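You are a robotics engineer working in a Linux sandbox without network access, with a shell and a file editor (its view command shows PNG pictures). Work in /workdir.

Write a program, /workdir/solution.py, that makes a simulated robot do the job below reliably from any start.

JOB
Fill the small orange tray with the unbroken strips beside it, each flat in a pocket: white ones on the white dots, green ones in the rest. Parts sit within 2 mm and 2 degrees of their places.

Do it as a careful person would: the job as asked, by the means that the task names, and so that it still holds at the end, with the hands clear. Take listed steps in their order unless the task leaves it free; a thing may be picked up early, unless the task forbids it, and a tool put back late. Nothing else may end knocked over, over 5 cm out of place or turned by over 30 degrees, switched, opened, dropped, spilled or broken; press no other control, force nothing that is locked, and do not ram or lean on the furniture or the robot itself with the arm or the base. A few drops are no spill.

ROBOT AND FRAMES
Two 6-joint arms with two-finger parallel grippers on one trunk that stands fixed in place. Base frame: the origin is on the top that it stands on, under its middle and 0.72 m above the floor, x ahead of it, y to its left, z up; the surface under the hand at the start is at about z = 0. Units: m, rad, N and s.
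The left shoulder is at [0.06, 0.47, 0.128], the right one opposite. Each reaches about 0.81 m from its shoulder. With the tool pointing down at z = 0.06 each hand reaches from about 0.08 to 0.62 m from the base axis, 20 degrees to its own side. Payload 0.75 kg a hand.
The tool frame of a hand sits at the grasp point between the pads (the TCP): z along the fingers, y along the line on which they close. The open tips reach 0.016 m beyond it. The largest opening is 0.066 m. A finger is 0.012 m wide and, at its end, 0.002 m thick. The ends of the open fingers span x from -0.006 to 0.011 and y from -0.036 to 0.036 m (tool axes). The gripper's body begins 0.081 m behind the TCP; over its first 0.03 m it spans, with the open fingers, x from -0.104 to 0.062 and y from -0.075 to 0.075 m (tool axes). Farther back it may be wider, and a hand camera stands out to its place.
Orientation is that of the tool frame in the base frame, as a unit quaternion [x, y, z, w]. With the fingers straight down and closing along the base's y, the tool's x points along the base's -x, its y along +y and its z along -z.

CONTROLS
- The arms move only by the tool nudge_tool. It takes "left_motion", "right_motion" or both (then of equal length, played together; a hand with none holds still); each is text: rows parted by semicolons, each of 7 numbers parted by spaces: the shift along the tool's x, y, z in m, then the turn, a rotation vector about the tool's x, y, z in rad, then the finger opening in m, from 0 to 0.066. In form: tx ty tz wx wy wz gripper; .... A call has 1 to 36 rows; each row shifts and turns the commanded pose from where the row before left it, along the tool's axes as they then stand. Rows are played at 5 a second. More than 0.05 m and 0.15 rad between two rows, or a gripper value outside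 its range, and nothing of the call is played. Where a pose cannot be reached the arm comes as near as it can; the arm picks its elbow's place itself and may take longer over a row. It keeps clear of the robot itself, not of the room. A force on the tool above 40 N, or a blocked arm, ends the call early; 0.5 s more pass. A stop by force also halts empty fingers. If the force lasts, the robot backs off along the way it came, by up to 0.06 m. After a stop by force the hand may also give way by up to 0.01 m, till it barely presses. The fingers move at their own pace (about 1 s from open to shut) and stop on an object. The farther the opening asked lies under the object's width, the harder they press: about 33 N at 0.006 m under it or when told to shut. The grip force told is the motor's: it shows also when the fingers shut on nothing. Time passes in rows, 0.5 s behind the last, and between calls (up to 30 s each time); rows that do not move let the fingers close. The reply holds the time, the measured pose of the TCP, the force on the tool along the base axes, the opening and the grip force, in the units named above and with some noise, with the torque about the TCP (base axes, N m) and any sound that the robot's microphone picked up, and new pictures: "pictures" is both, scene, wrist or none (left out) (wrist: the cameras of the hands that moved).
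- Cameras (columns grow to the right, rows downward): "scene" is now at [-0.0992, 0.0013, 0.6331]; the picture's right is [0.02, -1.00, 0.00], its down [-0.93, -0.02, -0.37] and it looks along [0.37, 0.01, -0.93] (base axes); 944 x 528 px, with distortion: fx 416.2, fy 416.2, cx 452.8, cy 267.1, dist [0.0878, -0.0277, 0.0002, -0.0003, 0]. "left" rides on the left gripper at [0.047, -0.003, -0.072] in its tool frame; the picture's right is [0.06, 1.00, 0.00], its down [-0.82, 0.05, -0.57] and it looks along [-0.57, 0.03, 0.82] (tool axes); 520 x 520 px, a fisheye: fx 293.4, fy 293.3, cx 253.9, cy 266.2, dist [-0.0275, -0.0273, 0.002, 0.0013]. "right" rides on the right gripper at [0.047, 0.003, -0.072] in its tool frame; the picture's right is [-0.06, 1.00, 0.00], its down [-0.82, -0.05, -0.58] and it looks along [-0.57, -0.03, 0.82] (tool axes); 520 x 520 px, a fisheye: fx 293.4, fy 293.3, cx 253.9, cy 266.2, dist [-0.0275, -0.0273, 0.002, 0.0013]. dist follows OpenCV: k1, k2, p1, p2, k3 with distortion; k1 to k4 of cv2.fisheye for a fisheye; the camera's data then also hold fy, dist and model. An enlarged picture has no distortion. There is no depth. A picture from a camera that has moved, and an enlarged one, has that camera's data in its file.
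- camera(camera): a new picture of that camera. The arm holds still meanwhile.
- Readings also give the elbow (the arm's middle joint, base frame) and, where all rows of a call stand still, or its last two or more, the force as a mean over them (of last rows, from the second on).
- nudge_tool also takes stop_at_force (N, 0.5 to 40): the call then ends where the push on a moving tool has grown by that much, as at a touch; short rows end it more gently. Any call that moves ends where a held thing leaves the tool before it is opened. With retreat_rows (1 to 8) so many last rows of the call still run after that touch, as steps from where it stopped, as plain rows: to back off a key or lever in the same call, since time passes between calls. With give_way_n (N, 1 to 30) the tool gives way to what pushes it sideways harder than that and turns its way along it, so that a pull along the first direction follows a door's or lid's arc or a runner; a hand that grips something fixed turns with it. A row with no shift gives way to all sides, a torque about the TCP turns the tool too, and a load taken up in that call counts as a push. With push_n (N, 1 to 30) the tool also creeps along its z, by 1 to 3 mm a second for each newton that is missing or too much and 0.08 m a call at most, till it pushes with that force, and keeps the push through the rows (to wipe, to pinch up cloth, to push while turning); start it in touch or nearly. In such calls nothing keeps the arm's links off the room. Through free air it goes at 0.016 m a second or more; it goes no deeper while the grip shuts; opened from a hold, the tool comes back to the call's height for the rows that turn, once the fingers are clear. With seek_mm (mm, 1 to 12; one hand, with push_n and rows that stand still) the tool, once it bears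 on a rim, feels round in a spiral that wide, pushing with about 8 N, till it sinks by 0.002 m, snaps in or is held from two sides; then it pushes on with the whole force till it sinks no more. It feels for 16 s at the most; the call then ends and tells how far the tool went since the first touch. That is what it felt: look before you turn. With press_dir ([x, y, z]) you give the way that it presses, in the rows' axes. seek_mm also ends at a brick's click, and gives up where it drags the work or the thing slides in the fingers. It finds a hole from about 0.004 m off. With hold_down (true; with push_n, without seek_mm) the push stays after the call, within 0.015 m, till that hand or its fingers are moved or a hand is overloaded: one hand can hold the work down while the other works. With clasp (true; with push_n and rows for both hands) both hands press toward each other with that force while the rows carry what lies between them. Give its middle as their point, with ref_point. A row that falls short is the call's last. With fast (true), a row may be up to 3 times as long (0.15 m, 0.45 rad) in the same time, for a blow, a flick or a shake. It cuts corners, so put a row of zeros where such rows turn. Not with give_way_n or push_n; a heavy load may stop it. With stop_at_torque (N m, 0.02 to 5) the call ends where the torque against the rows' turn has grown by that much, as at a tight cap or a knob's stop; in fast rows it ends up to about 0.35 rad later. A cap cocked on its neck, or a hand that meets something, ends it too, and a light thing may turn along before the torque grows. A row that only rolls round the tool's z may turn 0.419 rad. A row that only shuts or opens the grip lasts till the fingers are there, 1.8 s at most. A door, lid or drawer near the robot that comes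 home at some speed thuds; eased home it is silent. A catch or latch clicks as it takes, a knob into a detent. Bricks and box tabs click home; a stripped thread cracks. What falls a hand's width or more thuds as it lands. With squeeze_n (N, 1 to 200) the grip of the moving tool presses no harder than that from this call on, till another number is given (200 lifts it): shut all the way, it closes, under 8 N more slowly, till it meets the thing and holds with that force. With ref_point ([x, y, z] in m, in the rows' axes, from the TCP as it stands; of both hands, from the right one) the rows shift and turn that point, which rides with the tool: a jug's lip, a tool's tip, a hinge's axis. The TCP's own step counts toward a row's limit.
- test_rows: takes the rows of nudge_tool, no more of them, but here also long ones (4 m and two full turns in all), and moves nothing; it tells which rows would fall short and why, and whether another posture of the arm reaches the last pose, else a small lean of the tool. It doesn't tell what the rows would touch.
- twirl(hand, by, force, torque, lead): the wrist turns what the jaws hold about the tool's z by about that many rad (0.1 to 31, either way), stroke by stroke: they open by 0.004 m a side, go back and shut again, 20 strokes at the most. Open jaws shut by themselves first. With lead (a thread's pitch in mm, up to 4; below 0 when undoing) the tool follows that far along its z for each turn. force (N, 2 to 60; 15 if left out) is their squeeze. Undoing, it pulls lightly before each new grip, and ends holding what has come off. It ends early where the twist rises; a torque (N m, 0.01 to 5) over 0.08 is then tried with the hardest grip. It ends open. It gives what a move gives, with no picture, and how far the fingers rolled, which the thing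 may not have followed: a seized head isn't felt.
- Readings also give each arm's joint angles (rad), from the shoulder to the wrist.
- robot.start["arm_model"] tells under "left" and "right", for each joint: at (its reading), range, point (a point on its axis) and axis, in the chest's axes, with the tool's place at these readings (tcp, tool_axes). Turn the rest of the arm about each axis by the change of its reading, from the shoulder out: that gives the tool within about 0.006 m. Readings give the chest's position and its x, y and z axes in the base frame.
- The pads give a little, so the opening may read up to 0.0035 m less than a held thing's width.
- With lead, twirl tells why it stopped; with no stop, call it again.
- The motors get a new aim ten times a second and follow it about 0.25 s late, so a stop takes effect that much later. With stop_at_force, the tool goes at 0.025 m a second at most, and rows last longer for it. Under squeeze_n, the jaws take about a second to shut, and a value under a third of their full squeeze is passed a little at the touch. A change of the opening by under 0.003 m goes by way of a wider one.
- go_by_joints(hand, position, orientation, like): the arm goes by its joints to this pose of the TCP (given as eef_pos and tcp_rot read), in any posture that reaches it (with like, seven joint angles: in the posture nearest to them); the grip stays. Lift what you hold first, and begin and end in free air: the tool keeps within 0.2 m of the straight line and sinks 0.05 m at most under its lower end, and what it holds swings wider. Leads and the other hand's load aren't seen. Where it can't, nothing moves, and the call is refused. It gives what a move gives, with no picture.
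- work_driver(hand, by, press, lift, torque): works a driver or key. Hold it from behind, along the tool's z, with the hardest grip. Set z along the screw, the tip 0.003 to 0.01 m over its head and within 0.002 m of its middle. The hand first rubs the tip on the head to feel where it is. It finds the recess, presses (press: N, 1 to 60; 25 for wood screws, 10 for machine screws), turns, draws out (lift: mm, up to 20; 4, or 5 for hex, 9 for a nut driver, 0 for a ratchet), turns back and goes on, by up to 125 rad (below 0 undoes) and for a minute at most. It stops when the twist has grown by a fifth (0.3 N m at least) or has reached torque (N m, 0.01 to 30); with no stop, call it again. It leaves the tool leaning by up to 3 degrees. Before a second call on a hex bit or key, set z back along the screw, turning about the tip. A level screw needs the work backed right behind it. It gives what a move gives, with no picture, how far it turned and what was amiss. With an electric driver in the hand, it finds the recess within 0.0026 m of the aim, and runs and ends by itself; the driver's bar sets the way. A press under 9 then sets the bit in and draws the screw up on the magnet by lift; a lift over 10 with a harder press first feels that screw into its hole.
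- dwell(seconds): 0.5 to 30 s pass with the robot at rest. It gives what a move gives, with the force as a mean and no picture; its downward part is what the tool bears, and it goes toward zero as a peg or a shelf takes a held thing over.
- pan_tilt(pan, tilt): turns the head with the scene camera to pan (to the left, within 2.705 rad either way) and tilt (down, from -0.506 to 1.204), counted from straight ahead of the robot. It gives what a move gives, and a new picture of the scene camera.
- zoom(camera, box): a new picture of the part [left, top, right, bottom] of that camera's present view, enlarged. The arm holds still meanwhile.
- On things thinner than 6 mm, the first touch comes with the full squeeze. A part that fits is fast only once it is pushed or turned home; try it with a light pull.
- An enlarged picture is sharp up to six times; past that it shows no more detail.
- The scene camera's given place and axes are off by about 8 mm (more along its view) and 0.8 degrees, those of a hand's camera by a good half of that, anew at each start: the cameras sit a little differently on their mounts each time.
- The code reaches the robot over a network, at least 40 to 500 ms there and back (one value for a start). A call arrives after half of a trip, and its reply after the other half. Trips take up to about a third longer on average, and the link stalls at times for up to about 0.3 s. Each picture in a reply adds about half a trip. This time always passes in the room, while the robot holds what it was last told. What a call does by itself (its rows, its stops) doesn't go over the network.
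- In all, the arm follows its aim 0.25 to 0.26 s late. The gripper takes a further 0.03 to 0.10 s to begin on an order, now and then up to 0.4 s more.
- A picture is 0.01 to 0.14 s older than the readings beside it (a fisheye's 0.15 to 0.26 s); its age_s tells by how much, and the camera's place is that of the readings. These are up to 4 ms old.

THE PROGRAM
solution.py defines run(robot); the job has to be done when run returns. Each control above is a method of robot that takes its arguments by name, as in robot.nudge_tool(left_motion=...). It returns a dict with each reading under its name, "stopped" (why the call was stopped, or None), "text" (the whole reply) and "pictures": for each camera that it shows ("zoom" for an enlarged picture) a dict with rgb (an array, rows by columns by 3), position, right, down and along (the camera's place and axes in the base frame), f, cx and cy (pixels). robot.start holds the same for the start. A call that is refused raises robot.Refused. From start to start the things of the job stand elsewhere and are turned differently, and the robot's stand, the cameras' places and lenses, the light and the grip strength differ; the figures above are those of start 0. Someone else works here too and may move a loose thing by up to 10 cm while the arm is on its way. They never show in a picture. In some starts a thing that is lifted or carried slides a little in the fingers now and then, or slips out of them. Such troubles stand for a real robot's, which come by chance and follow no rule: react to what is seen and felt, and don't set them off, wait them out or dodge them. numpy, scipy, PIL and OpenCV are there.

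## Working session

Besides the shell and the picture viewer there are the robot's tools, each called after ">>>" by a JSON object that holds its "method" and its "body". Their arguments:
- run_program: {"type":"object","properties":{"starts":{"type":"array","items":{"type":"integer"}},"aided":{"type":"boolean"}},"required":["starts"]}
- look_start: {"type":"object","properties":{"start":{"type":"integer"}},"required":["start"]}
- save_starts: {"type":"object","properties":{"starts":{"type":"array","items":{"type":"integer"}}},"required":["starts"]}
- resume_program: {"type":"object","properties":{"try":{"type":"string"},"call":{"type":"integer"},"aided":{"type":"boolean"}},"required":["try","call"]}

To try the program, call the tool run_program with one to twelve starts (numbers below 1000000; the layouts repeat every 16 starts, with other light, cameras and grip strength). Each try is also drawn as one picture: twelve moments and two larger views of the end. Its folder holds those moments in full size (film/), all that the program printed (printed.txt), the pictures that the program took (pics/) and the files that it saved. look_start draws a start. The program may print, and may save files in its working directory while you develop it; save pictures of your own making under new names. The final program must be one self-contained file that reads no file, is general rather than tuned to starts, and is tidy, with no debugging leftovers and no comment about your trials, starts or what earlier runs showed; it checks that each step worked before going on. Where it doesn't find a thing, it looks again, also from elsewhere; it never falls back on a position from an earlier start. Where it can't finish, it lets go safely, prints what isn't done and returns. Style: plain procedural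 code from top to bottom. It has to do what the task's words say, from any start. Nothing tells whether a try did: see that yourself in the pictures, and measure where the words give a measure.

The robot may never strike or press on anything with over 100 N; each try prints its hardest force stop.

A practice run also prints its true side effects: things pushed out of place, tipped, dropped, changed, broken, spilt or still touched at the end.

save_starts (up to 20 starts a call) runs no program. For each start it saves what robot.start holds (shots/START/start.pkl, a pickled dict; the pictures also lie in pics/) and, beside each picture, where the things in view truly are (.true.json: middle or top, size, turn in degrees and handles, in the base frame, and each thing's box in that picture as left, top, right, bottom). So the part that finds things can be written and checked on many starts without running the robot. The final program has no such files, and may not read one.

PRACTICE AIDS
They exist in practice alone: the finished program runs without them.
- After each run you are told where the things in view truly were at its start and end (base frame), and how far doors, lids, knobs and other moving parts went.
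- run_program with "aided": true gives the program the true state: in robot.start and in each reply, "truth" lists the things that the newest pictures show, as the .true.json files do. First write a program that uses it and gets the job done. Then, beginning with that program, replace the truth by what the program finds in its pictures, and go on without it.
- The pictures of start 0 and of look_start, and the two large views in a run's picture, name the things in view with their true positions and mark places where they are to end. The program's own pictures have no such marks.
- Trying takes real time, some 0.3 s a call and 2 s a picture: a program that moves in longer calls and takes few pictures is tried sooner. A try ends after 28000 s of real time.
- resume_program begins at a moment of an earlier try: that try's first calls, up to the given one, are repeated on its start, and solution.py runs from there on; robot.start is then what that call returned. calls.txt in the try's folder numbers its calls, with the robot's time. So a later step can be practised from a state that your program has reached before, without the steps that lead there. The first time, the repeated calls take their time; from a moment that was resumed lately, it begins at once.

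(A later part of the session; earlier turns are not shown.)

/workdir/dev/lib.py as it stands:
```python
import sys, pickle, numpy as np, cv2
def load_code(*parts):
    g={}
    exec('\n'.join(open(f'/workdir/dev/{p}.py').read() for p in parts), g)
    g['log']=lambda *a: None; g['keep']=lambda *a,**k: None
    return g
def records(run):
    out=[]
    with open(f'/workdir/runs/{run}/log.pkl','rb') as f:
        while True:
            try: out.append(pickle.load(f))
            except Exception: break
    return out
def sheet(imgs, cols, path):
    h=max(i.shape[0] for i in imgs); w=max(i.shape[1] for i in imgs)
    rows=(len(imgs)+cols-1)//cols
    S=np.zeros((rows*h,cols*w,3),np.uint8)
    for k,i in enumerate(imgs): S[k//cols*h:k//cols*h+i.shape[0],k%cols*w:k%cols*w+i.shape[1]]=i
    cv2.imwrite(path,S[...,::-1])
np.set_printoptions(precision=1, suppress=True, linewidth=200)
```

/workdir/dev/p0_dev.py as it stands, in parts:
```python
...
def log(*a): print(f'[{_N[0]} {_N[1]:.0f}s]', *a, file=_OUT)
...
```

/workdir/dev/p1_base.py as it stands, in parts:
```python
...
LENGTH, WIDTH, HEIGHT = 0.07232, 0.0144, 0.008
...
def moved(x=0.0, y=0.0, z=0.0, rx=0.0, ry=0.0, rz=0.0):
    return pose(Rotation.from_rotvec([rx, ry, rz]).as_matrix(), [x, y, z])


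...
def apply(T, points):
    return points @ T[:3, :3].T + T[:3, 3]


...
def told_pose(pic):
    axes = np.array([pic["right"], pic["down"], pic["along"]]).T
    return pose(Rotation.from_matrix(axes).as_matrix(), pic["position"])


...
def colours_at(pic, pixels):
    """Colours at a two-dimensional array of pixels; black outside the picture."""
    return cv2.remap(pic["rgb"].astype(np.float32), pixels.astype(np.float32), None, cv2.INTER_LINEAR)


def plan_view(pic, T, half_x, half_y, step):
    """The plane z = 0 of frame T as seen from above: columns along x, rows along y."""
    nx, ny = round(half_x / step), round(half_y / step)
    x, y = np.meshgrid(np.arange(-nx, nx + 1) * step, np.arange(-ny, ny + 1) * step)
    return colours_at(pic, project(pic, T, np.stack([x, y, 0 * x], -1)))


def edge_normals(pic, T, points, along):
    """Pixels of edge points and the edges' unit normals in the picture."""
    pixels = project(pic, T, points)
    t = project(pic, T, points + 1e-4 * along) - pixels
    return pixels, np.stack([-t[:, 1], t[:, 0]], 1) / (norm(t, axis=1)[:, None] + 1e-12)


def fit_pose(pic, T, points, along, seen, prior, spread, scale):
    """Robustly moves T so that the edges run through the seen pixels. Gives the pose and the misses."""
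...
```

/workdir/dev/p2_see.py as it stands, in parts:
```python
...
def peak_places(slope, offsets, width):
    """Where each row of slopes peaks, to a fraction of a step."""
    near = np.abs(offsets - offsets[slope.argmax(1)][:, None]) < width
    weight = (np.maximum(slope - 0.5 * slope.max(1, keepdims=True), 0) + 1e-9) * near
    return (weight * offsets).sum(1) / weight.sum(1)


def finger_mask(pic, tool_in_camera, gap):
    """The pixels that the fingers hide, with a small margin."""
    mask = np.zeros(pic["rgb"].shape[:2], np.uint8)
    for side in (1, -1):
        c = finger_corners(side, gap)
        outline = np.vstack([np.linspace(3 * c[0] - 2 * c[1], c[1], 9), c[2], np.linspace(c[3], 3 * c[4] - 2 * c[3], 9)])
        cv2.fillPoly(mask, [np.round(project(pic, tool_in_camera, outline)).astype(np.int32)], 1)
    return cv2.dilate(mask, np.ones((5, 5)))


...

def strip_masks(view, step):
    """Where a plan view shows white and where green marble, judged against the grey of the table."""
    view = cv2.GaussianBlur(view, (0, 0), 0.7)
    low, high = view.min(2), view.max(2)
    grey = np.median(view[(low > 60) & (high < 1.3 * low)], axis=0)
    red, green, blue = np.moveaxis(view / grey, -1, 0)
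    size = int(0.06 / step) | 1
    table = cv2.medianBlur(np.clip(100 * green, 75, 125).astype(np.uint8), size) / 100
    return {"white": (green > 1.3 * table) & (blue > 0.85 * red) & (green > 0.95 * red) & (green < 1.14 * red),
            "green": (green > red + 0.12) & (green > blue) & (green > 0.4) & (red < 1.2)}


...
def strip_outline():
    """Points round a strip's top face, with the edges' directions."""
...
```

>>> {"method": "run_program", "body": {"starts": [8], "aided": true}}

```text
start 8: the program ran to its end; ended at 37 s after 229 calls; force stops 0; side effects: none; picture: runs/012_start8/film.png
truly, at the start (base frame, m): marble strip middle [0.122, 0.177, 0.004], turned -89.0 degrees; marble strip middle [0.227, 0.166, 0.004], turned -85.0 degrees; marble strip middle [0.263, -0.132, 0.004], turned 14.0 degrees; marble strip middle [0.247, -0.183, 0.004], turned -7.0 degrees; marble strip middle [0.135, -0.294, 0.004], turned -7.0 degrees; marble strip middle [0.238, -0.234, 0.004], turned -4.0 degrees; marble strip middle [0.007, -0.119, 0.004], turned -33.0 degrees; marble strip middle [0.165, 0.198, 0.004], turned -85.0 degrees; marble strip middle [-0.023, 0.3, 0.004], turned -90.0 degrees; marble strip middle [0.086, 0.278, 0.004], turned -80.0 degrees; marble strip middle [0.127, 0.269, 0.004], turned -90.0 degrees; marble strip middle [0.111, -0.194, 0.004], turned 5.0 degrees; marble strip middle [0.093, -0.247, 0.004], turned 10.0 degrees; marble strip middle [0.023, -0.184, 0.004], turned -16.0 degrees; marble strip middle [0.082, 0.188, 0.004], turned -104.0 degrees; laid stone strip middle [0.435, 0.232, 0.008], turned 48.0 degrees
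truly, at the end (base frame, m): marble strip middle [0.122, 0.177, 0.004], turned -89.0 degrees; marble strip middle [0.227, 0.166, 0.004], turned -85.0 degrees; marble strip middle [0.263, -0.132, 0.004], turned 14.0 degrees; marble strip middle [0.247, -0.183, 0.004], turned -7.0 degrees; marble strip middle [0.135, -0.294, 0.004], turned -7.0 degrees; marble strip middle [0.238, -0.234, 0.004], turned -4.0 degrees; marble strip middle [0.007, -0.119, 0.004], turned -33.0 degrees; marble strip middle [0.165, 0.198, 0.004], turned -85.0 degrees; marble strip middle [-0.023, 0.3, 0.004], turned -90.0 degrees; marble strip middle [0.086, 0.278, 0.004], turned -80.0 degrees; marble strip middle [0.127, 0.269, 0.004], turned -90.0 degrees; marble strip middle [0.111, -0.194, 0.004], turned 5.0 degrees; marble strip middle [0.093, -0.247, 0.004], turned 10.0 degrees; marble strip middle [0.023, -0.184, 0.004], turned -16.0 degrees; marble strip middle [0.082, 0.188, 0.004], turned -104.0 degrees; laid stone strip middle [0.424, 0.442, 0.008], turned 48.0 degrees
```

```bash
cd /workdir && grep -v "        " runs/012_start8/out.txt | grep -v ", 0), .*, 0)\]" | cut -d']' -f2- ; grep "        " runs/012_start8/out.txt | cut -c14-190 | head -12
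```

```text
 0 0.016 0.099 [(-94, 0.03, 'none'), (86, -3.09, 'roll')]
 0 0.058 0.271 [(-90, 0.01, 0), (90, -3.13, 'roll')]
 1 -0.036 0.142 [(-92, 0.4, -0.3), (88, -2.87, 0)]
 1 0.105 0.341 [(-101, -0.43, 0), (79, 1.14, 'none')]
 1 0.039 -0.297 [(11, 1.32, 0), (-169, -0.68, 'none')]
 2 0.057 0.168 [(-83, 0.12, 0), (97, -2.99, 'roll')]
 2 0.081 0.343 [(-97, -0.23, 0), (83, 2.96, 'roll')]
 3 0.069 0.327 [(-102, -0.22, 0), (78, 2.9, 'roll')]
 3 0.007 0.196 [(-108, -0.11, 0), (72, 3.0, 'roll')]
 3 0.118 0.325 [(-109, -0.6, 0), (71, 1.08, 'none')]
 3 0.191 0.333 [(-77, -0.46, 0), (103, 2.67, -0.15)]
 4 0.065 0.339 [(-114, -0.37, 0), (66, 1.16, 'none')]
 5 0.077 0.17 [(-91, -0.07, 0), (89, 3.06, 'roll')]
 5 0.013 0.116 [(-83, 0.4, -0.3), (97, -2.86, 0)]
 5 0.124 0.304 [(-73, -0.06, 0), (107, 3.05, 'roll')]
 5 0.093 -0.304 [(-27, 0.76, 'none'), (153, -1.12, 0)]
 6 0.071 0.163 [(-86, 0.03, 0), (94, -3.1, 'roll')]
 6 0.019 0.117 [(-87, 0.27, -0.3), (93, -2.96, 'roll')]
 7 -0.022 0.151 [(-85, 0.39, -0.15), (95, -2.77, 0)]
 7 0.12 0.332 [(-51, 0.22, 0), (129, -2.9, 'roll')]
 8 0.007 -0.119 [(-33, 2.22, 0), (147, -0.95, -0.15)]
 8 -0.023 0.3 [(-90, 0.39, 0), (90, -1.55, 'none')]
 8 0.086 0.278 [(-80, 0.03, 0), (100, -3.09, 'roll')]
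 9 0.019 0.1 [(-80, 0.33, -0.15), (100, -2.83, 0)]
 9 0.072 0.344 [(-82, 0.04, 0), (98, -3.08, 'roll')]
 10 0.134 -0.331 [(-23, 0.58, 'none'), (157, -0.65, 'none')]
 11 0.054 0.296 [(-95, -0.04, 0), (85, 3.08, 'roll')]
 12 0.092 0.347 [(-84, -0.12, 0), (96, 2.94, 'roll')]
 12 0.062 0.187 [(-87, 0.04, 0), (93, -3.09, 'roll')]
 13 0.098 -0.292 [(10, 1.03, 0), (-170, -0.84, 'none')]
 13 0.089 0.329 [(-88, -0.14, 0), (92, 2.93, 'roll')]
 13 0.028 0.094 [(-90, 0.13, -0.3), (90, -3.05, 'roll')]
 14 -0.021 0.123 [(-87, 0.45, -0.3), (93, -2.83, 0)]
 14 0.059 -0.32 [(-1, 0.6, 'none'), (179, -0.59, 'none')]
 15 -0.024 0.146 [(-101, 0.07, -0.15), (79, -3.07, 'roll')]
 15 0.014 0.19 [(-94, 0.08, 0), (86, -3.04, 'roll')]
 15 0.111 0.33 [(-98, -0.41, 0), (82, 1.3, 'none')]
   4 row 3, 4 (row 3: the arm would meet the robot's body; short by 0.019 m and 0.07 rad; no clear posture reaches the last pose from here; it does with the tool turned by [0.01
   4 row 3, 4 (row 3: the arm would meet the robot's body; short by 0.034 m and 0.105 rad; no clear posture reaches the last pose from here; it does with the tool turned by [0.1
   3 row 2, 3 (row 2: the arm would meet the robot's body; short by 0.09 m and 0.489 rad; no clear posture reaches the last pose from here)
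   6 row 4, 5, 6 (row 4: the arm would meet the robot's body; short by 0.055 m and 0.524 rad; no clear posture reaches the last pose from here; it does with the tool turned by [
   4 row 3, 4 (row 3: the arm would meet the robot's body; short by 0.097 m and 0.506 rad; no clear posture reaches the last pose from here)
   3 row 2, 3 (row 2: the arm would meet the robot's body; short by 0.101 m and 0.471 rad; no clear posture reaches the last pose from here)
   3 row 2, 3 (row 2: the arm would meet the robot's body; short by 0.089 m and 0.436 rad; no clear posture reaches the last pose from here; it does with the tool turned by [0.4
   4 row 4 (row 4: the arm would meet the robot's body; short by 0.012 m and 0.0 rad; no clear posture reaches the last pose from here; it does with the tool turned by [-0.052, 
   3 row 2, 3 (row 2: the arm would meet the robot's body; short by 0.1 m and 0.419 rad; no clear posture reaches the last pose from here)
   4 row 4 (row 4: the arm would meet the robot's body; short by 0.025 m and 0.0 rad; no clear posture reaches the last pose from here; it does with the tool turned by [-0.035, 
   2 row 1, 2 (row 1: the arm would meet the robot's body; short by 0.064 m and 0.105 rad; no clear posture reaches the last pose from here; it does with the tool turned by [-0.
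   4 row 4 (row 4: the arm would meet the robot's body; short by 0.029 m and 0.0 rad; no clear posture reaches the last pose from here; it does with the tool turned by [-0.017, 
```

>>> {"method": "save_starts", "body": {"starts": [16,17,18,19,20,21,22,23,24,25,26,27,28,29,30,31,32,33,34,35]}}

```text
shots/16: start.pkl, pics/000_scene.true.json, pics/000_right.true.json, pics/000_left.true.json
shots/17: start.pkl, pics/000_scene.true.json, pics/000_right.true.json, pics/000_left.true.json
shots/18: start.pkl, pics/000_scene.true.json, pics/000_right.true.json, pics/000_left.true.json
shots/19: start.pkl, pics/000_scene.true.json, pics/000_right.true.json, pics/000_left.true.json
shots/20: start.pkl, pics/000_scene.true.json, pics/000_right.true.json, pics/000_left.true.json
shots/21: start.pkl, pics/000_scene.true.json, pics/000_right.true.json, pics/000_left.true.json
shots/22: start.pkl, pics/000_scene.true.json, pics/000_right.true.json, pics/000_left.true.json
shots/23: start.pkl, pics/000_scene.true.json, pics/000_right.true.json, pics/000_left.true.json
shots/24: start.pkl, pics/000_scene.true.json, pics/000_right.true.json, pics/000_left.true.json
shots/25: start.pkl, pics/000_scene.true.json, pics/000_right.true.json, pics/000_left.true.json
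shots/26: start.pkl, pics/000_scene.true.json, pics/000_right.true.json, pics/000_left.true.json
shots/27: start.pkl, pics/000_scene.true.json, pics/000_right.true.json, pics/000_left.true.json
shots/28: start.pkl, pics/000_scene.true.json, pics/000_right.true.json, pics/000_left.true.json
shots/29: start.pkl, pics/000_scene.true.json, pics/000_right.true.json, pics/000_left.true.json
shots/30: start.pkl, pics/000_scene.true.json, pics/000_right.true.json, pics/000_left.true.json
shots/31: start.pkl, pics/000_scene.true.json, pics/000_right.true.json, pics/000_left.true.json
shots/32: start.pkl, pics/000_scene.true.json, pics/000_right.true.json, pics/000_left.true.json
shots/33: start.pkl, pics/000_scene.true.json, pics/000_right.true.json, pics/000_left.true.json
shots/34: start.pkl, pics/000_scene.true.json, pics/000_right.true.json, pics/000_left.true.json
shots/35: start.pkl, pics/000_scene.true.json, pics/000_right.true.json, pics/000_left.true.json
```

```bash
cd /workdir
cat dev/t_scene.py; python - <<'EOF'
import pickle
s=pickle.load(open('/workdir/shots/0/start.pkl','rb'))
print(s['arm_model']['left']['range']); print({k:v for k,v in s['pictures']['left'].items() if k!='rgb'})
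import sys; sys.path.insert(0,'/workdir/dev')
from lib import *
R=records('008_start8')
for t,n,d in R[:2]: print(d['pic']['rgb'].shape,{k:v for k,v in d['pic'].items() if k!='rgb'})
p=R[3][2]['pic']; g=p['rgb'].mean(2); y,x=np.mgrid[:520,:520]; r=np.hypot(x-p['cx'],y-p['cy'])
print([(k,int(g[(abs(r-k)<1)&(y<150)].mean())) for k in range(250,300,3)])
EOF
```

```text
import pickle,json
exec(open('dev/p1_base.py').read()+open('dev/p2_see.py').read())
np.set_printoptions(precision=1,suppress=True,linewidth=200)
for n in range(16):
    d=pickle.load(open(f'shots/{n}/start.pkl','rb'));p=d['pictures']['scene']
    F=moved(0.2,0,0.008)
    ps=find_strips(p,inv(told_pose(p))@F,0.3,0.44)
    ok=[x for x in ps if 0.064<x['length']<0.082 and x['width']<0.023]
    print(n,len(ok),'L %.0f-%.0f W %.0f-%.0f'%tuple(f(x[k] for x in ok)*1e3 for k in('length','width') for f in(min,max)),[(x['colour'][0],*np.round((F@x['pose'])[:2,3]*100).astype(int).tolist(),round(x['length']*1e3),round(x['width']*1e3),int(x['hidden'].sum())) for x in ps if not any(x is y for y in ok) or x['hidden'].any()])
for n in(3,4,5,8):
    s,l=pickle.load(open(f'runs/007_start{n}/log.pkl','rb'));h='left' if s['head pan, tilt'][0]>0.1 else 'right'
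    X=moved(*([0.0474,-0.0028,-0.0722,-0.4905,-0.4615,1.459] if h=='left' else [0.0477,0.0028,-0.0713,-0.4694,-0.498,1.574]))
    for p,gap in zip([r['pictures'][h] for t,q,r in l if t=='fing']+[s['pictures'][h]],(.066,.04,.014,.066)):
        T,k=fit_fingers(p,inv(X),gap);print(n,gap,six(X@T)*1e3,round(k,2))
[[-3.05433, 3.05433], [-1.81514, 1.22173], [0.0, 0.0], [0.03491, 3.10669], [-3.05433, 3.05433], [-1.8326, 2.19911], [-3.05433, 3.05433]]
{'position': array([0.2884, 0.1083, 0.2778]), 'right': array([-0.0549,  0.9983,  0.0183]), 'down': array([0.8242, 0.035 , 0.5652]), 'along': array([ 0.5636,  0.046 , -0.8248]), 'f': 293.4, 'cx': 253.9, 'cy': 266.2, 'fy': 293.3, 'dist': array([-0.0275, -0.0273,  0.002 ,  0.0013]), 'model': 'fisheye', 'age_s': 0.219}
(523, 944, 3) {'position': array([-0.1,  0. ,  0.6]), 'right': array([ 0., -1.,  0.]), 'down': array([-0.9, -0. , -0.4]), 'along': array([ 0.4,  0. , -0.9]), 'f': 1460.2, 'cx': 480.3, 'cy': 282.0, 'age_s': 0.025}
(523, 944, 3) {'position': array([-0.1,  0. ,  0.6]), 'right': array([ 0., -1.,  0.]), 'down': array([-0.9, -0. , -0.4]), 'along': array([ 0.4,  0. , -0.9]), 'f': 628.1, 'cx': 472.7, 'cy': 273.9, 'age_s': 0.048}
[(250, 105), (253, 105), (256, 105), (259, 105), (262, 105), (265, 106), (268, 105), (271, 108), (274, 108), (277, 108), (280, 109), (283, 109), (286, 109), (289, 108), (292, 108), (295, 107), (298, 107)]
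```

```bash
cd /workdir/dev && python - <<'EOF'
from lib import *
ims=[]
for run in ('008_start8','008_start5','008_start12'):
    R=records(run)
    for k in (3,-2):
        p=R[k][2]['pic']; print(p['rgb'].shape,p['f'],p['cx'],p['cy'],p['dist']*1000); ims.append(p['rgb'])
sheet(ims,3,'/tmp/a.png')
for s in range(0,36,3):
    d=pickle.load(open(f'../shots/{s}/start.pkl','rb'))
    for h in('left','right'):
        p=d['pictures'][h]; g=p['rgb'].max(2).astype(float); y,x=np.mgrid[:520,:520]; r=np.hypot(x-p['cx'],y-p['cy'])
        print(s,h,p['f'],p['cx'],p['cy'],[int(g[(abs(r-k)<1)&(y<150)].mean()) for k in range(255,300,4)])
EOF
```

```text
(520, 520, 3) 293.4 253.9 266.2 [-27.5 -27.3   2.    1.3]
(520, 520, 3) 293.4 253.9 266.2 [-27.5 -27.3   2.    1.3]
(520, 520, 3) 293.4 253.9 266.2 [-27.5 -27.3   2.    1.3]
(520, 520, 3) 293.4 253.9 266.2 [-27.5 -27.3   2.    1.3]
(520, 520, 3) 293.4 253.9 266.2 [-27.5 -27.3   2.    1.3]
(520, 520, 3) 293.4 253.9 266.2 [-27.5 -27.3   2.    1.3]
0 left 293.4 253.9 266.2 [178, 177, 175, 171, 163, 172, 176, 174, 162, 164, 163, 163]
0 right 293.4 253.9 266.2 [167, 168, 166, 167, 167, 165, 164, 159, 162, 164, 170, 173]
3 left 293.4 253.9 266.2 [180, 180, 179, 175, 166, 158, 153, 147, 141, 138, 134, 133]
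3 right 293.4 253.9 266.2 [169, 163, 159, 152, 150, 145, 143, 138, 136, 136, 134, 126]
6 left 293.4 253.9 266.2 [173, 172, 169, 166, 162, 157, 153, 148, 144, 141, 135, 127]
6 right 293.4 253.9 266.2 [147, 147, 147, 147, 147, 150, 158, 161, 166, 170, 176, 176]
9 left 293.4 253.9 266.2 [156, 155, 153, 148, 143, 141, 138, 132, 131, 131, 132, 132]
9 right 293.4 253.9 266.2 [130, 129, 125, 125, 122, 122, 123, 120, 119, 120, 121, 117]
12 left 293.4 253.9 266.2 [172, 170, 168, 164, 161, 158, 154, 149, 146, 150, 149, 152]
12 right 293.4 253.9 266.2 [166, 166, 165, 164, 172, 175, 179, 177, 171, 164, 150, 149]
15 left 293.4 253.9 266.2 [176, 173, 172, 174, 169, 170, 163, 156, 153, 150, 145, 146]
15 right 293.4 253.9 266.2 [149, 146, 143, 143, 141, 141, 141, 147, 148, 153, 152, 145]
18 left 293.4 253.9 266.2 [148, 147, 145, 143, 140, 135, 133, 130, 129, 129, 129, 130]
18 right 293.4 253.9 266.2 [152, 147, 145, 144, 142, 142, 141, 145, 142, 134, 129, 120]
21 left 293.4 253.9 266.2 [208, 205, 199, 199, 191, 189, 187, 184, 183, 177, 178, 180]
21 right 293.4 253.9 266.2 [163, 160, 157, 161, 167, 168, 172, 174, 177, 179, 179, 180]
24 left 293.4 253.9 266.2 [173, 174, 174, 172, 170, 167, 164, 159, 160, 161, 162, 163]
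24 right 293.4 253.9 266.2 [170, 168, 166, 164, 168, 170, 173, 177, 174, 166, 156, 142]
27 left 293.4 253.9 266.2 [177, 175, 175, 174, 164, 157, 149, 145, 142, 136, 134, 132]
27 right 293.4 253.9 266.2 [179, 180, 179, 180, 178, 180, 178, 178, 177, 170, 171, 167]
30 left 293.4 253.9 266.2 [148, 145, 150, 147, 145, 146, 144, 142, 140, 136, 134, 133]
30 right 293.4 253.9 266.2 [148, 149, 151, 156, 160, 162, 163, 160, 155, 149, 137, 127]
33 left 293.4 253.9 266.2 [158, 160, 159, 157, 154, 155, 153, 149, 149, 148, 146, 145]
33 right 293.4 253.9 266.2 [118, 117, 119, 117, 114, 115, 122, 128, 132, 132, 131, 133]
```

View /tmp/a.png

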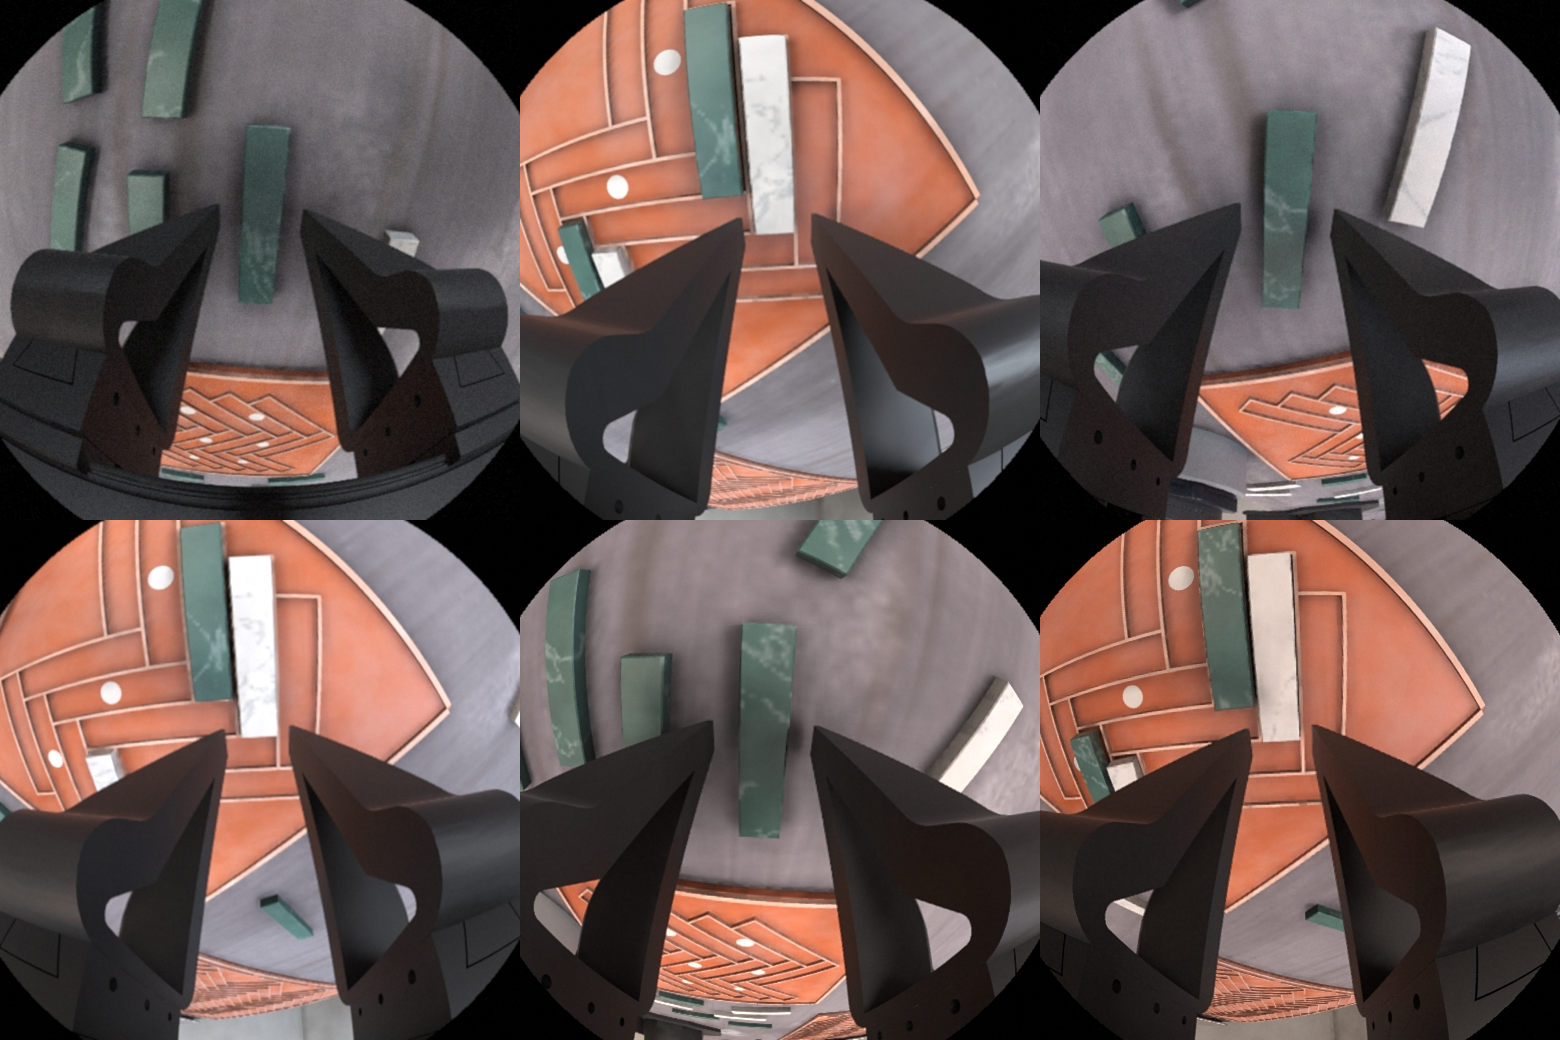

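```bash
cd /workdir/dev && python - <<'EOF'
s=open('p2_see.py').read()
i=s.index('def strip_masks')
s=s[:i]+'''def strip_outline(side_count, end_count):
    """Points round a strip's top face, with the edges' outward normals."""
    rows = []
    for side in (1, -1):
        for x in np.linspace(-0.46, 0.46, side_count) * LENGTH:
            rows.append([x, side * WIDTH / 2, 0, 0, side, 0])
        for y in np.linspace(-0.35, 0.35, end_count) * WIDTH:
            rows.append([side * LENGTH / 2, y, 0, side, 0, 0])
    return np.hsplit(np.array(rows), 2)


def marble_maps(view):
    """For each colour: where a view has that hue, and a level that drops by about 1 at such a strip's edge."""
    view = cv2.GaussianBlur(view, (0, 0), 0.6) + 5
    neutral = (view.min(2) > 60) & (view.max(2) < 1.3 * view.min(2))
    grey = np.median(view[neutral], axis=0) if neutral.any() else np.float32(128)
    red, green, blue = np.moveaxis(view / grey, -1, 0)
    white = (blue > 1.05) & (blue > 0.85 * red) & (green > 0.93 * red) & (green < 1.13 * red)
    greenish = (green > 1.15 * red) & (green > blue) & (green > 0.35)
    return {"white": (white, np.log(blue) / 0.25), "green": (greenish, (green - red) / 0.12)}, green < 0.55


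def find_strips(pic, T, half_x, half_y):
    """Strips of full length whose tops lie near the plane z = 0 of frame T, the clearest first."""
    maps, dark = marble_maps(plan_view(pic, T, half_x, half_y, 0.001))
    outline, outward = strip_outline(12, 3)
    face = np.array([[x, y, 0] for x in np.linspace(-0.033, 0.033, 12) for y in (-0.004, 0, 0.004)])
    options = []
    for colour, (hue, level) in maps.items():
        spots = 2 * np.argwhere(cv2.blur(hue.astype(np.float32), (7, 7))[::2, ::2] > 0.5)[:32000, ::-1]
        layers = np.dstack([hue, dark & ~hue, level]).astype(np.float32)

        def layers_at(points):
            return cv2.remap(layers, (spots[:, None] + 1000 * points[:, :2]).astype(np.float32), None, cv2.INTER_LINEAR)

        for yaw in np.radians(np.arange(0, 180, 3)) if len(spots) else []:
            on, inside, outside = (layers_at(apply(moved(rz=yaw), points))
                                   for points in (face, outline - 0.002 * outward, outline + 0.002 * outward))
            cover, hidden, _ = on.reshape(-1, 12, 3, 3).mean(2).T
            cover[[0, 1, -2, -1]] += hidden[[0, 1, -2, -1]]     # an end may reach under the robot
            edge = np.clip(inside[..., 2] - outside[..., 2], 0, 1)
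            sides = np.minimum(edge[:, :12].mean(1), edge[:, 15:27].mean(1))
            score = (0.7 * sides + 0.3 * edge[:, outward[:, 0] != 0].mean(1)) * cover.mean(0)
            score *= np.minimum(cover[0] + cover[1], cover[-1] + cover[-2]) > 0.9
            options += [(score[i], colour, *(spots[i] / 1000 - [half_x, half_y]), yaw) for i in np.flatnonzero(score > 0.4)]
    strips = []
    for score, colour, x, y, yaw in sorted(options, reverse=True):
        others = [np.abs(apply(inv(s["pose"]), np.array([x, y, 0]))) for s in strips if s["colour"] == colour]
        if not any(along < 0.05 and across < 0.011 for along, across, _ in others):
            strips.append({"colour": colour, "pose": moved(x, y, rz=yaw), "score": score})
    return strips


def strip_edges(pic, T, colour, span):
    """Looks across a strip's outline for its edge. Gives the outline's points and directions, the pixels, and which count."""
    points, outward = strip_outline(44, 12)
    along = np.cross([0, 0, 1.0], outward)
    offsets = np.arange(-span, span + 0.1, 0.25)
    pixels, normals = edge_normals(pic, T, points, along)
    rgb = colours_at(pic, pixels[:, None] + offsets[:, None] * normals[:, None])
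    slope = -gaussian_filter1d(rgb @ ([-1.0, 1.0, 0.0] if colour == "green" else [0.0, 0.1, 0.3]), 2, axis=1, order=1)
    seen = pixels + normals * peak_places(slope, offsets, 1.6)[:, None]
    good = slope.max(1) > 0.8
    if "clear" in pic:
        good &= cv2.remap(pic["clear"], seen[None].astype(np.float32), None, cv2.INTER_NEAREST)[0] > 0
    return points, along, seen, good


def fit_strip(pic, guess, colour, spread, spans=(10, 4, 2.5)):
    """The pose of a strip's top face in the camera, and the share of agreeing points on its sides, +x end and -x end."""
    T = guess
    for span in spans:
        points, along, seen, good = strip_edges(pic, T, colour, span)
        T, miss = fit_pose(pic, T, points[good], along[good], seen[good], guess, spread, span / 5)
    good[good] = miss < 0.8
    pic["debug"] = (seen, good)
    return T, np.array([good[along[:, 1] == way].mean() for way in (0, 1, -1)])
'''
s=s.replace('''def finger_mask(pic, tool_in_camera, gap):
    """The pixels that the fingers hide, with a small margin."""
    mask = np.zeros(pic["rgb"].shape[:2], np.uint8)
''','''def clear_view(pic, tool_in_camera, gap):
    """The pixels of a hand camera that lie clear of the fingers and of the picture's border."""
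    mask = cv2.circle(np.zeros(pic["rgb"].shape[:2], np.uint8), (round(pic["cx"]), round(pic["cy"])), round(pic["f"]), 1, -1)
''').replace('''astype(np.int32)], 1)
    return cv2.dilate(mask, np.ones((5, 5)))''','''astype(np.int32)], 0)
    return cv2.erode(mask, np.ones((5, 5)), borderValue=0)''')
open('p2_see.py','w').write(s)
EOF
cat > t_scene.py <<'EOF'
from lib import *
import json,time
globals().update(load_code('p1_base','p2_see'))
F=moved(0.17,0,0.008)
def check(n,p,cam):
    t=json.load(open(f'../shots/{n}/pics/000_scene.true.json')); t=t if isinstance(t,list) else t['things']
    P=np.array([x['centre'][:2] for x in t if x['name']=='marble strip'])
    t0=time.time(); ps=find_strips(p,inv(cam)@F,0.3,0.44); t0=time.time()-t0
    ok=[];bad=[];hit=set()
    for x in ps:
        c=(F@x['pose'])[:2,3]; d=norm(P-c,axis=1)
        if d.min()<0.028 and d.argmin() not in hit: hit.add(d.argmin()); ok.append(x['score'])
        else: bad.append(f"{x['colour'][0]}({c[0]:.2f},{c[1]:.2f}){x['score']:.2f}")
    print(n,f'{t0:.1f}s',len(ok),np.sort(ok)[:3]*100,'miss',[P[i].tolist() for i in range(15) if i not in hit],len(bad),*bad[:4])
for n in (5,8,12):
    d=records(f'008_start{n}')[1][2]; check(n,d['pic'],d['camera'])
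for n in range(36):
    p=pickle.load(open(f'../shots/{n}/start.pkl','rb'))['pictures']['scene']
    check(n,p,told_pose(p))
EOF
python t_scene.py
```

```text
5 6.7s 15 [98.3 99.5 99.8] miss [] 0
8 9.0s 15 [100. 100. 100.] miss [] 0
12 8.3s 15 [ 74.2 100.  100. ] miss [] 0
0 7.0s 15 [94.3 94.7 97.3] miss [] 0
1 10.4s 15 [62.2 64.1 71.1] miss [] 0
2 10.5s 15 [75.9 94.6 95.9] miss [] 0
3 9.5s 15 [92.9 94.4 96.3] miss [] 1 g(0.12,-0.15)0.44
4 8.6s 15 [82.9 86.8 89.7] miss [] 0
5 6.2s 15 [82.7 90.6 93. ] miss [] 0
6 9.0s 15 [78.2 93.4 95.2] miss [] 0
7 8.8s 15 [92.9 96.  97.2] miss [] 0
8 8.4s 15 [97.5 97.7 98.3] miss [] 0
9 6.0s 15 [75.3 93.6 94.5] miss [] 0
10 5.3s 15 [92.1 94.  95. ] miss [] 0
11 8.4s 15 [92.1 93.4 96.3] miss [] 0
12 8.7s 14 [93.6 95.1 96.9] miss [[0.092, 0.347]] 0
13 7.5s 15 [97.4 97.5 97.9] miss [] 0
14 7.8s 15 [91.8 93.7 93.8] miss [] 0
15 7.1s 15 [97.6 97.9 98.3] miss [] 1 g(0.12,-0.14)0.43
16 8.0s 15 [87.9 89.9 93.1] miss [] 1 w(-0.10,-0.42)0.41
17 7.8s 15 [79.  84.3 85.7] miss [] 0
18 7.3s 15 [78.6 79.5 94.5] miss [] 0
19 9.6s 14 [89.9 90.1 90.7] miss [[0.069, 0.327]] 0
20 7.7s 15 [90.6 93.9 96.8] miss [] 1 w(-0.07,0.21)0.46
21 7.6s 15 [80.9 92.4 94.6] miss [] 0
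22 9.2s 15 [89.9 92.6 95.1] miss [] 0
23 6.9s 15 [96.5 98.1 99.3] miss [] 0
24 7.8s 15 [84.3 86.2 86.8] miss [] 0
25 8.8s 15 [73.8 89.1 90.1] miss [] 0
26 8.3s 15 [91.1 93.4 95.5] miss [] 0
27 7.8s 15 [92.4 94.  96.4] miss [] 0
28 8.7s 15 [73.6 98.1 98.1] miss [] 0
29 7.9s 15 [92.3 93.9 94.4] miss [] 0
30 9.1s 15 [94.1 98.8 98.8] miss [] 0
31 8.8s 15 [90.7 91.9 93.6] miss [] 0
32 9.1s 15 [89.6 90.2 95.3] miss [] 0
33 10.2s 15 [90.6 91.  92.4] miss [] 0
34 9.1s 15 [73.8 74.8 90.8] miss [] 0
35 7.9s 15 [95.2 95.6 96.3] miss [] 1 g(0.12,-0.15)0.41
```

```bash
cd /workdir/dev && cat > b8.py <<'EOF'
from lib import *
globals().update(load_code('p1_base','p2_see'))
F=moved(0.17,0,0.008); ims=[]
L=[(records('008_start12')[1][2]['pic'],records('008_start12')[1][2]['camera'])]
for n in (12,28,19,1,34,25):
    p=pickle.load(open(f'../shots/{n}/start.pkl','rb'))['pictures']['scene']; L.append((p,told_pose(p)))
for p,cam in L:
    v=plan_view(p,inv(cam)@F,0.3,0.44); m,d=marble_maps(v)
    sl=(slice(700,860),slice(110,300))
    a=v[sl].astype(np.uint8); b=np.dstack([m['white'][0],m['green'][0],d])[sl].astype(np.uint8)*255
    ims.append(cv2.resize(np.hstack([a,b]),None,fx=2,fy=2,interpolation=cv2.INTER_NEAREST))
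sheet(ims,2,'/tmp/a.png')
EOF
python b8.py
```

```text
Traceback (most recent call last):
  File "/workdir/dev/b8.py", line 8, in <module>
    v=plan_view(p,inv(cam)@F,0.3,0.44); m,d=marble_maps(v)
TypeError: plan_view() missing 1 required positional argument: 'step'
```

View /tmp/a.png

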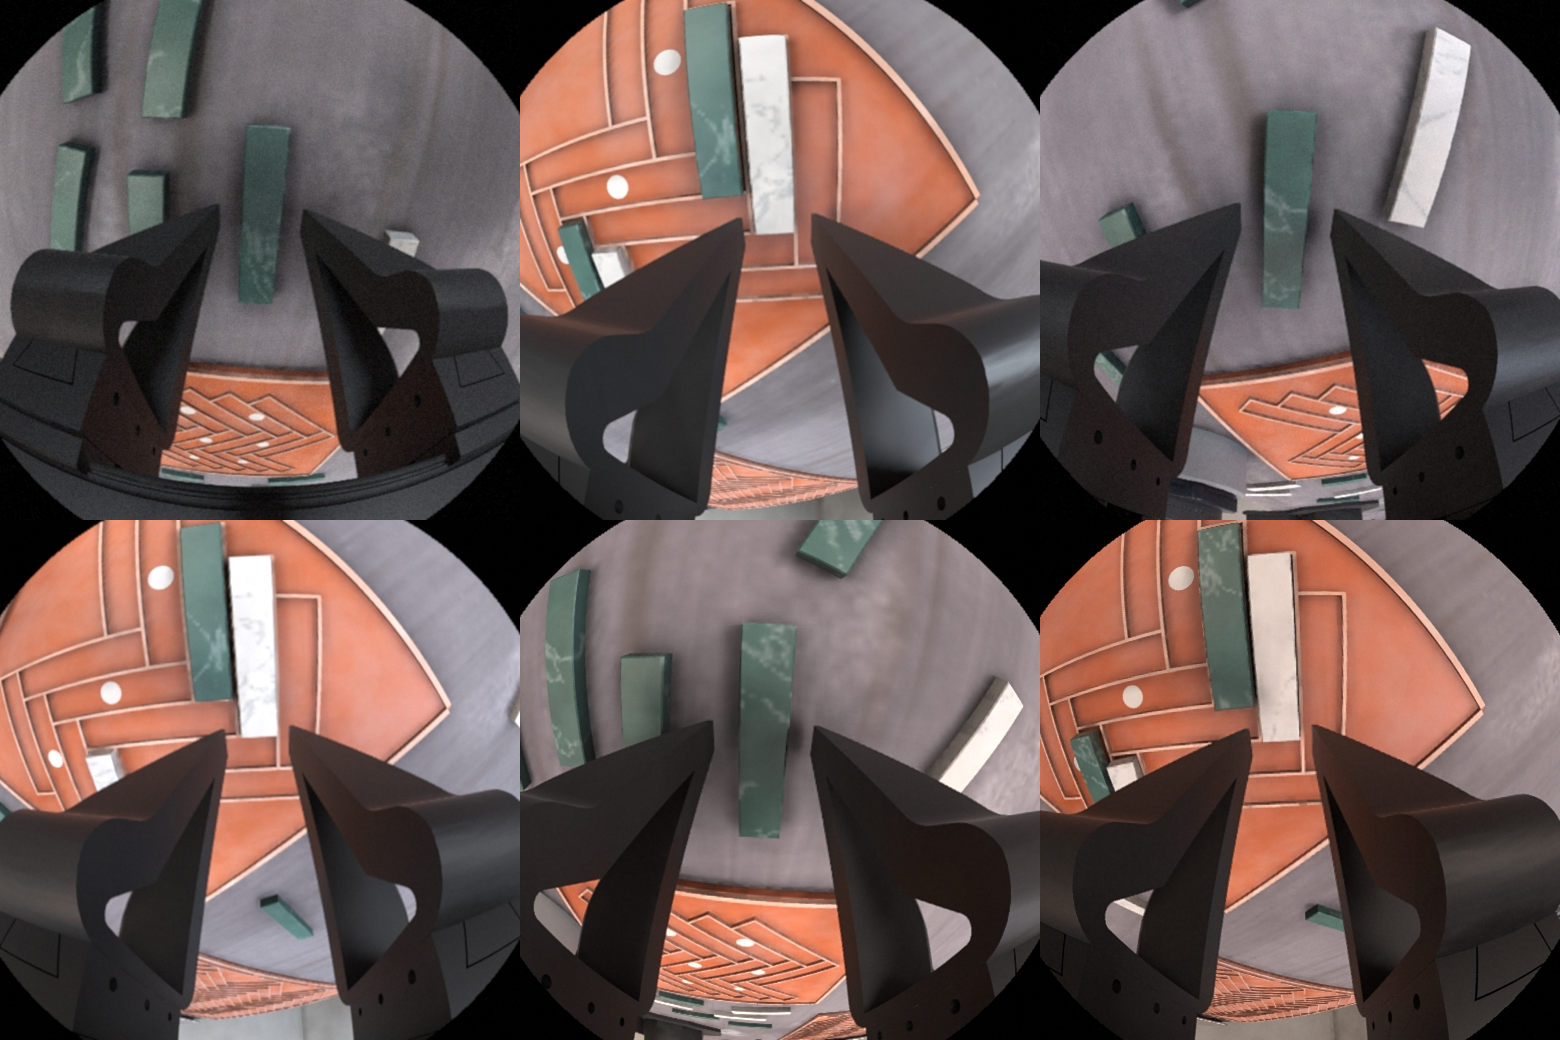

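```bash
cd /workdir/dev && sed -i 's/0.3,0.44); m/0.3,0.44,0.001); m/' b8.py && rm /tmp/a.png && python b8.py
```

```text
(no output)
```

View /tmp/a.png

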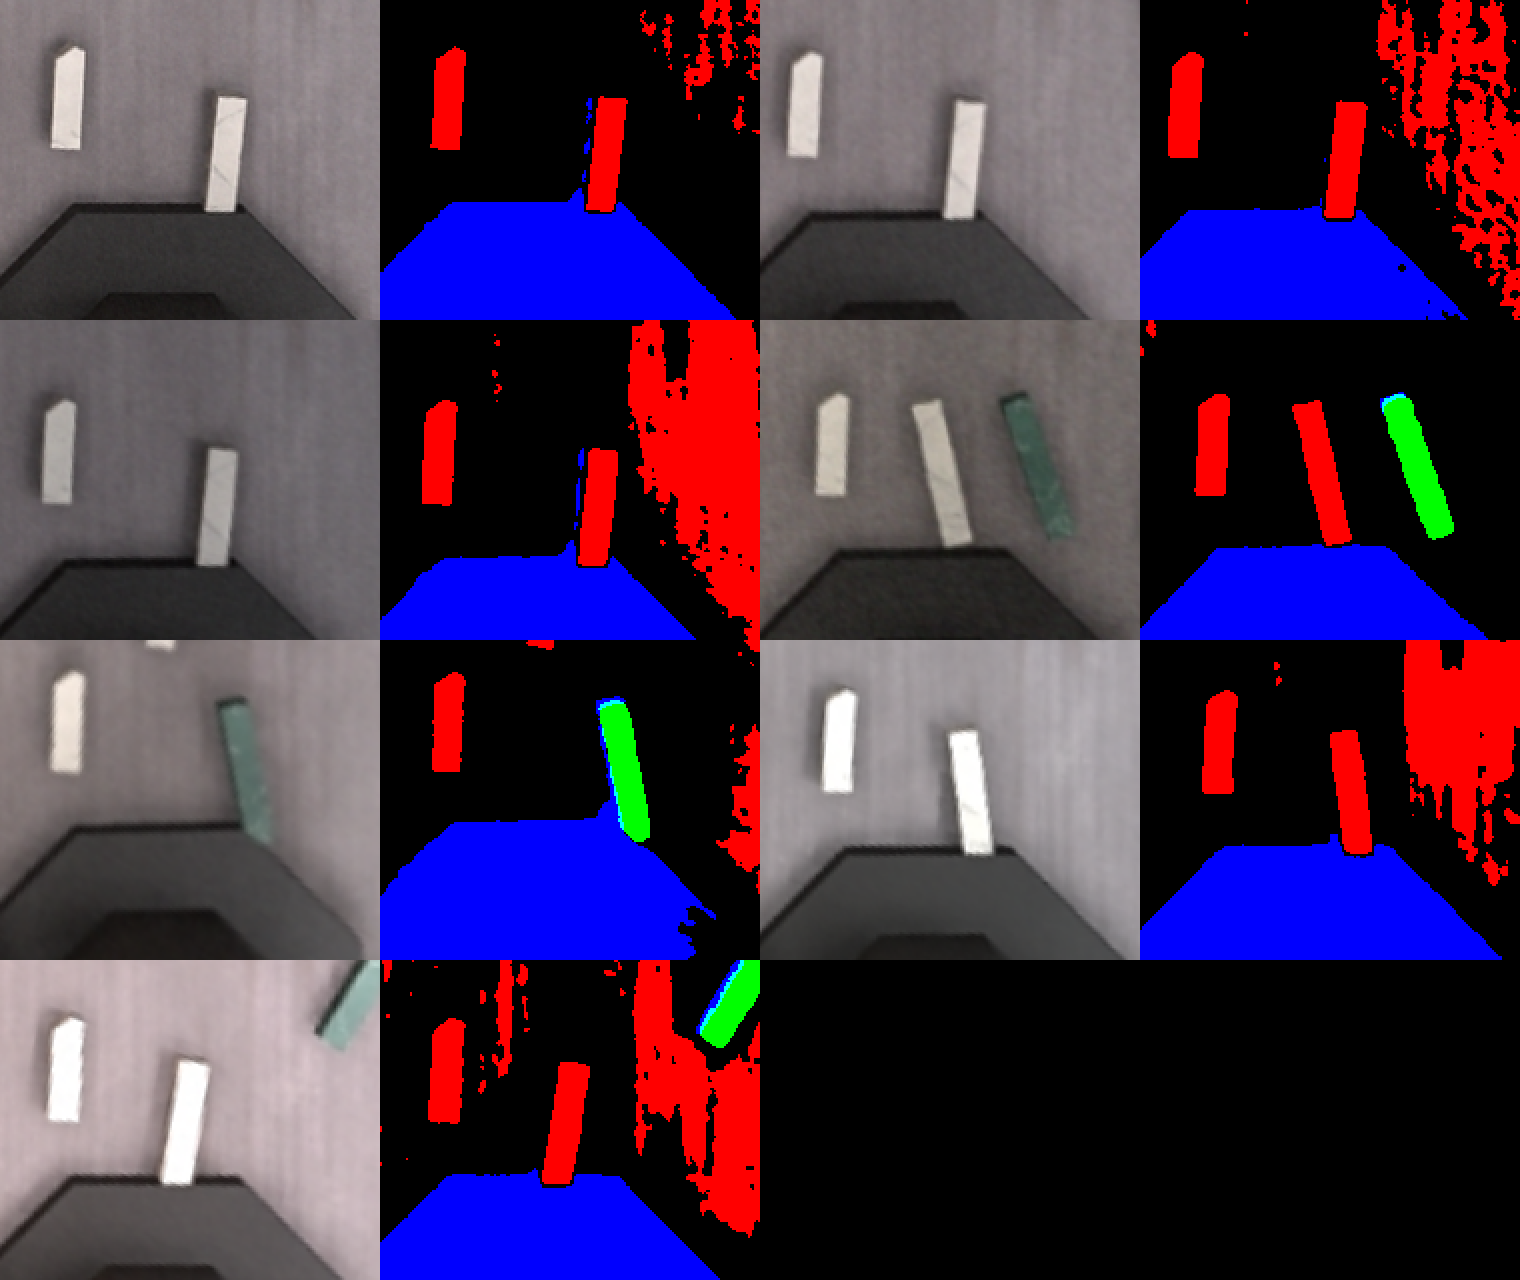

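```bash
cd /workdir/dev && python - <<'EOF'
s=open('p2_see.py').read()
s=s.replace('''    white = (blue > 1.05) & (blue > 0.85 * red) & (green > 0.93 * red) & (green < 1.13 * red)
''','''    ground = np.maximum(cv2.morphologyEx(blue, cv2.MORPH_OPEN, np.ones((35, 35))), 0.8)
    white = (blue > 1.2 * ground) & (blue > 0.82 * red) & (green > 0.9 * red) & (green < 1.13 * red)
''')
s=s.replace('np.linspace(-0.033, 0.033, 12)','np.linspace(-0.032, 0.032, 12)').replace('cover[-1] + cover[-2]) > 0.9','cover[-1] + cover[-2]) > 1.2')
s=s.replace('''        spots = 2 * np.argwhere(cv2.blur(hue.astype(np.float32), (7, 7))[::2, ::2] > 0.5)[:32000, ::-1]
        layers = np.dstack([hue, dark & ~hue, level]).astype(np.float32)
''','''        hue, hue_or_dark = (cv2.morphologyEx(mask.astype(np.float32), cv2.MORPH_CLOSE, np.ones((3, 3)))
                            for mask in (hue, hue | dark))
        spots = 2 * np.argwhere(cv2.blur(hue, (7, 7))[::2, ::2] > 0.7)[:32000, ::-1]
        layers = np.dstack([hue, hue_or_dark, level])
''')
s=s.replace('''            cover, hidden, _ = on.reshape(-1, 12, 3, 3).mean(2).T
            cover[[0, 1, -2, -1]] += hidden[[0, 1, -2, -1]]     # an end may reach under the robot
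''','''            cover, or_hidden, _ = on.reshape(-1, 12, 3, 3).mean(2).T
            cover[[0, 1, -2, -1]] = or_hidden[[0, 1, -2, -1]]     # an end may reach under the robot
''')
open('p2_see.py','w').write(s)
EOF
python t_scene.py
```

```text
5 1.9s 15 [98.3 99.5 99.8] miss [] 0
8 2.2s 15 [100. 100. 100.] miss [] 2 w(-0.08,-0.36)0.43 w(-0.08,-0.32)0.42
12 1.4s 15 [ 74.5 100.  100. ] miss [] 0
0 1.4s 15 [94.7 95.1 97.3] miss [] 0
1 1.5s 15 [63.5 64.5 72.6] miss [] 0
2 1.4s 15 [80.1 94.6 95.9] miss [] 0
3 1.4s 15 [92.9 94.4 96.3] miss [] 0
4 1.3s 15 [84.2 89.4 89.7] miss [] 0
5 1.3s 15 [82.8 90.6 93.3] miss [] 0
6 1.0s 15 [79.6 93.4 95.2] miss [] 0
7 0.9s 15 [92.9 96.  97.2] miss [] 0
8 1.0s 15 [97.5 97.7 98.3] miss [] 0
9 0.9s 15 [79.2 93.6 94.5] miss [] 1 w(-0.06,-0.32)0.42
10 1.3s 15 [92.1 94.  95. ] miss [] 1 w(-0.09,-0.36)0.41
11 1.3s 15 [92.1 93.4 96.3] miss [] 1 w(-0.09,-0.39)0.43
12 1.0s 15 [75.3 93.9 95.1] miss [] 0
13 1.6s 15 [97.4 97.5 97.9] miss [] 1 w(0.00,0.34)0.44
14 1.6s 15 [91.8 93.7 93.8] miss [] 0
15 1.7s 15 [97.6 97.9 98.3] miss [] 0
16 1.5s 15 [87.9 89.9 93.1] miss [] 1 w(-0.10,-0.42)0.43
17 1.4s 15 [80.5 84.3 85.7] miss [] 0
18 1.4s 15 [79.2 81.7 94.5] miss [] 0
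19 1.7s 15 [89.9 90.1 90.7] miss [] 0
20 1.7s 15 [90.6 93.9 96.8] miss [] 1 w(-0.07,0.21)0.46
21 1.3s 15 [81.4 92.4 94.6] miss [] 0
22 1.7s 15 [89.9 92.6 95.1] miss [] 0
23 1.6s 15 [96.5 98.1 99.3] miss [] 0
24 1.6s 15 [84.3 86.8 86.8] miss [] 0
25 1.4s 15 [74.  89.2 90.1] miss [] 0
26 1.3s 15 [93.8 95.5 96.6] miss [] 1 w(-0.10,-0.41)0.42
27 1.7s 15 [92.4 94.  96.4] miss [] 0
28 1.4s 15 [73.6 98.1 98.1] miss [] 0
29 1.6s 15 [92.3 93.9 94.4] miss [] 0
30 1.8s 15 [94.1 98.8 98.8] miss [] 0
31 1.5s 15 [90.7 91.9 93.6] miss [] 0
32 1.3s 15 [90.2 90.8 95.3] miss [] 0
33 1.4s 15 [90.6 91.  92.4] miss [] 0
34 1.3s 15 [76.5 79.2 92.4] miss [] 0
35 1.3s 15 [95.2 95.6 96.3] miss [] 0
```

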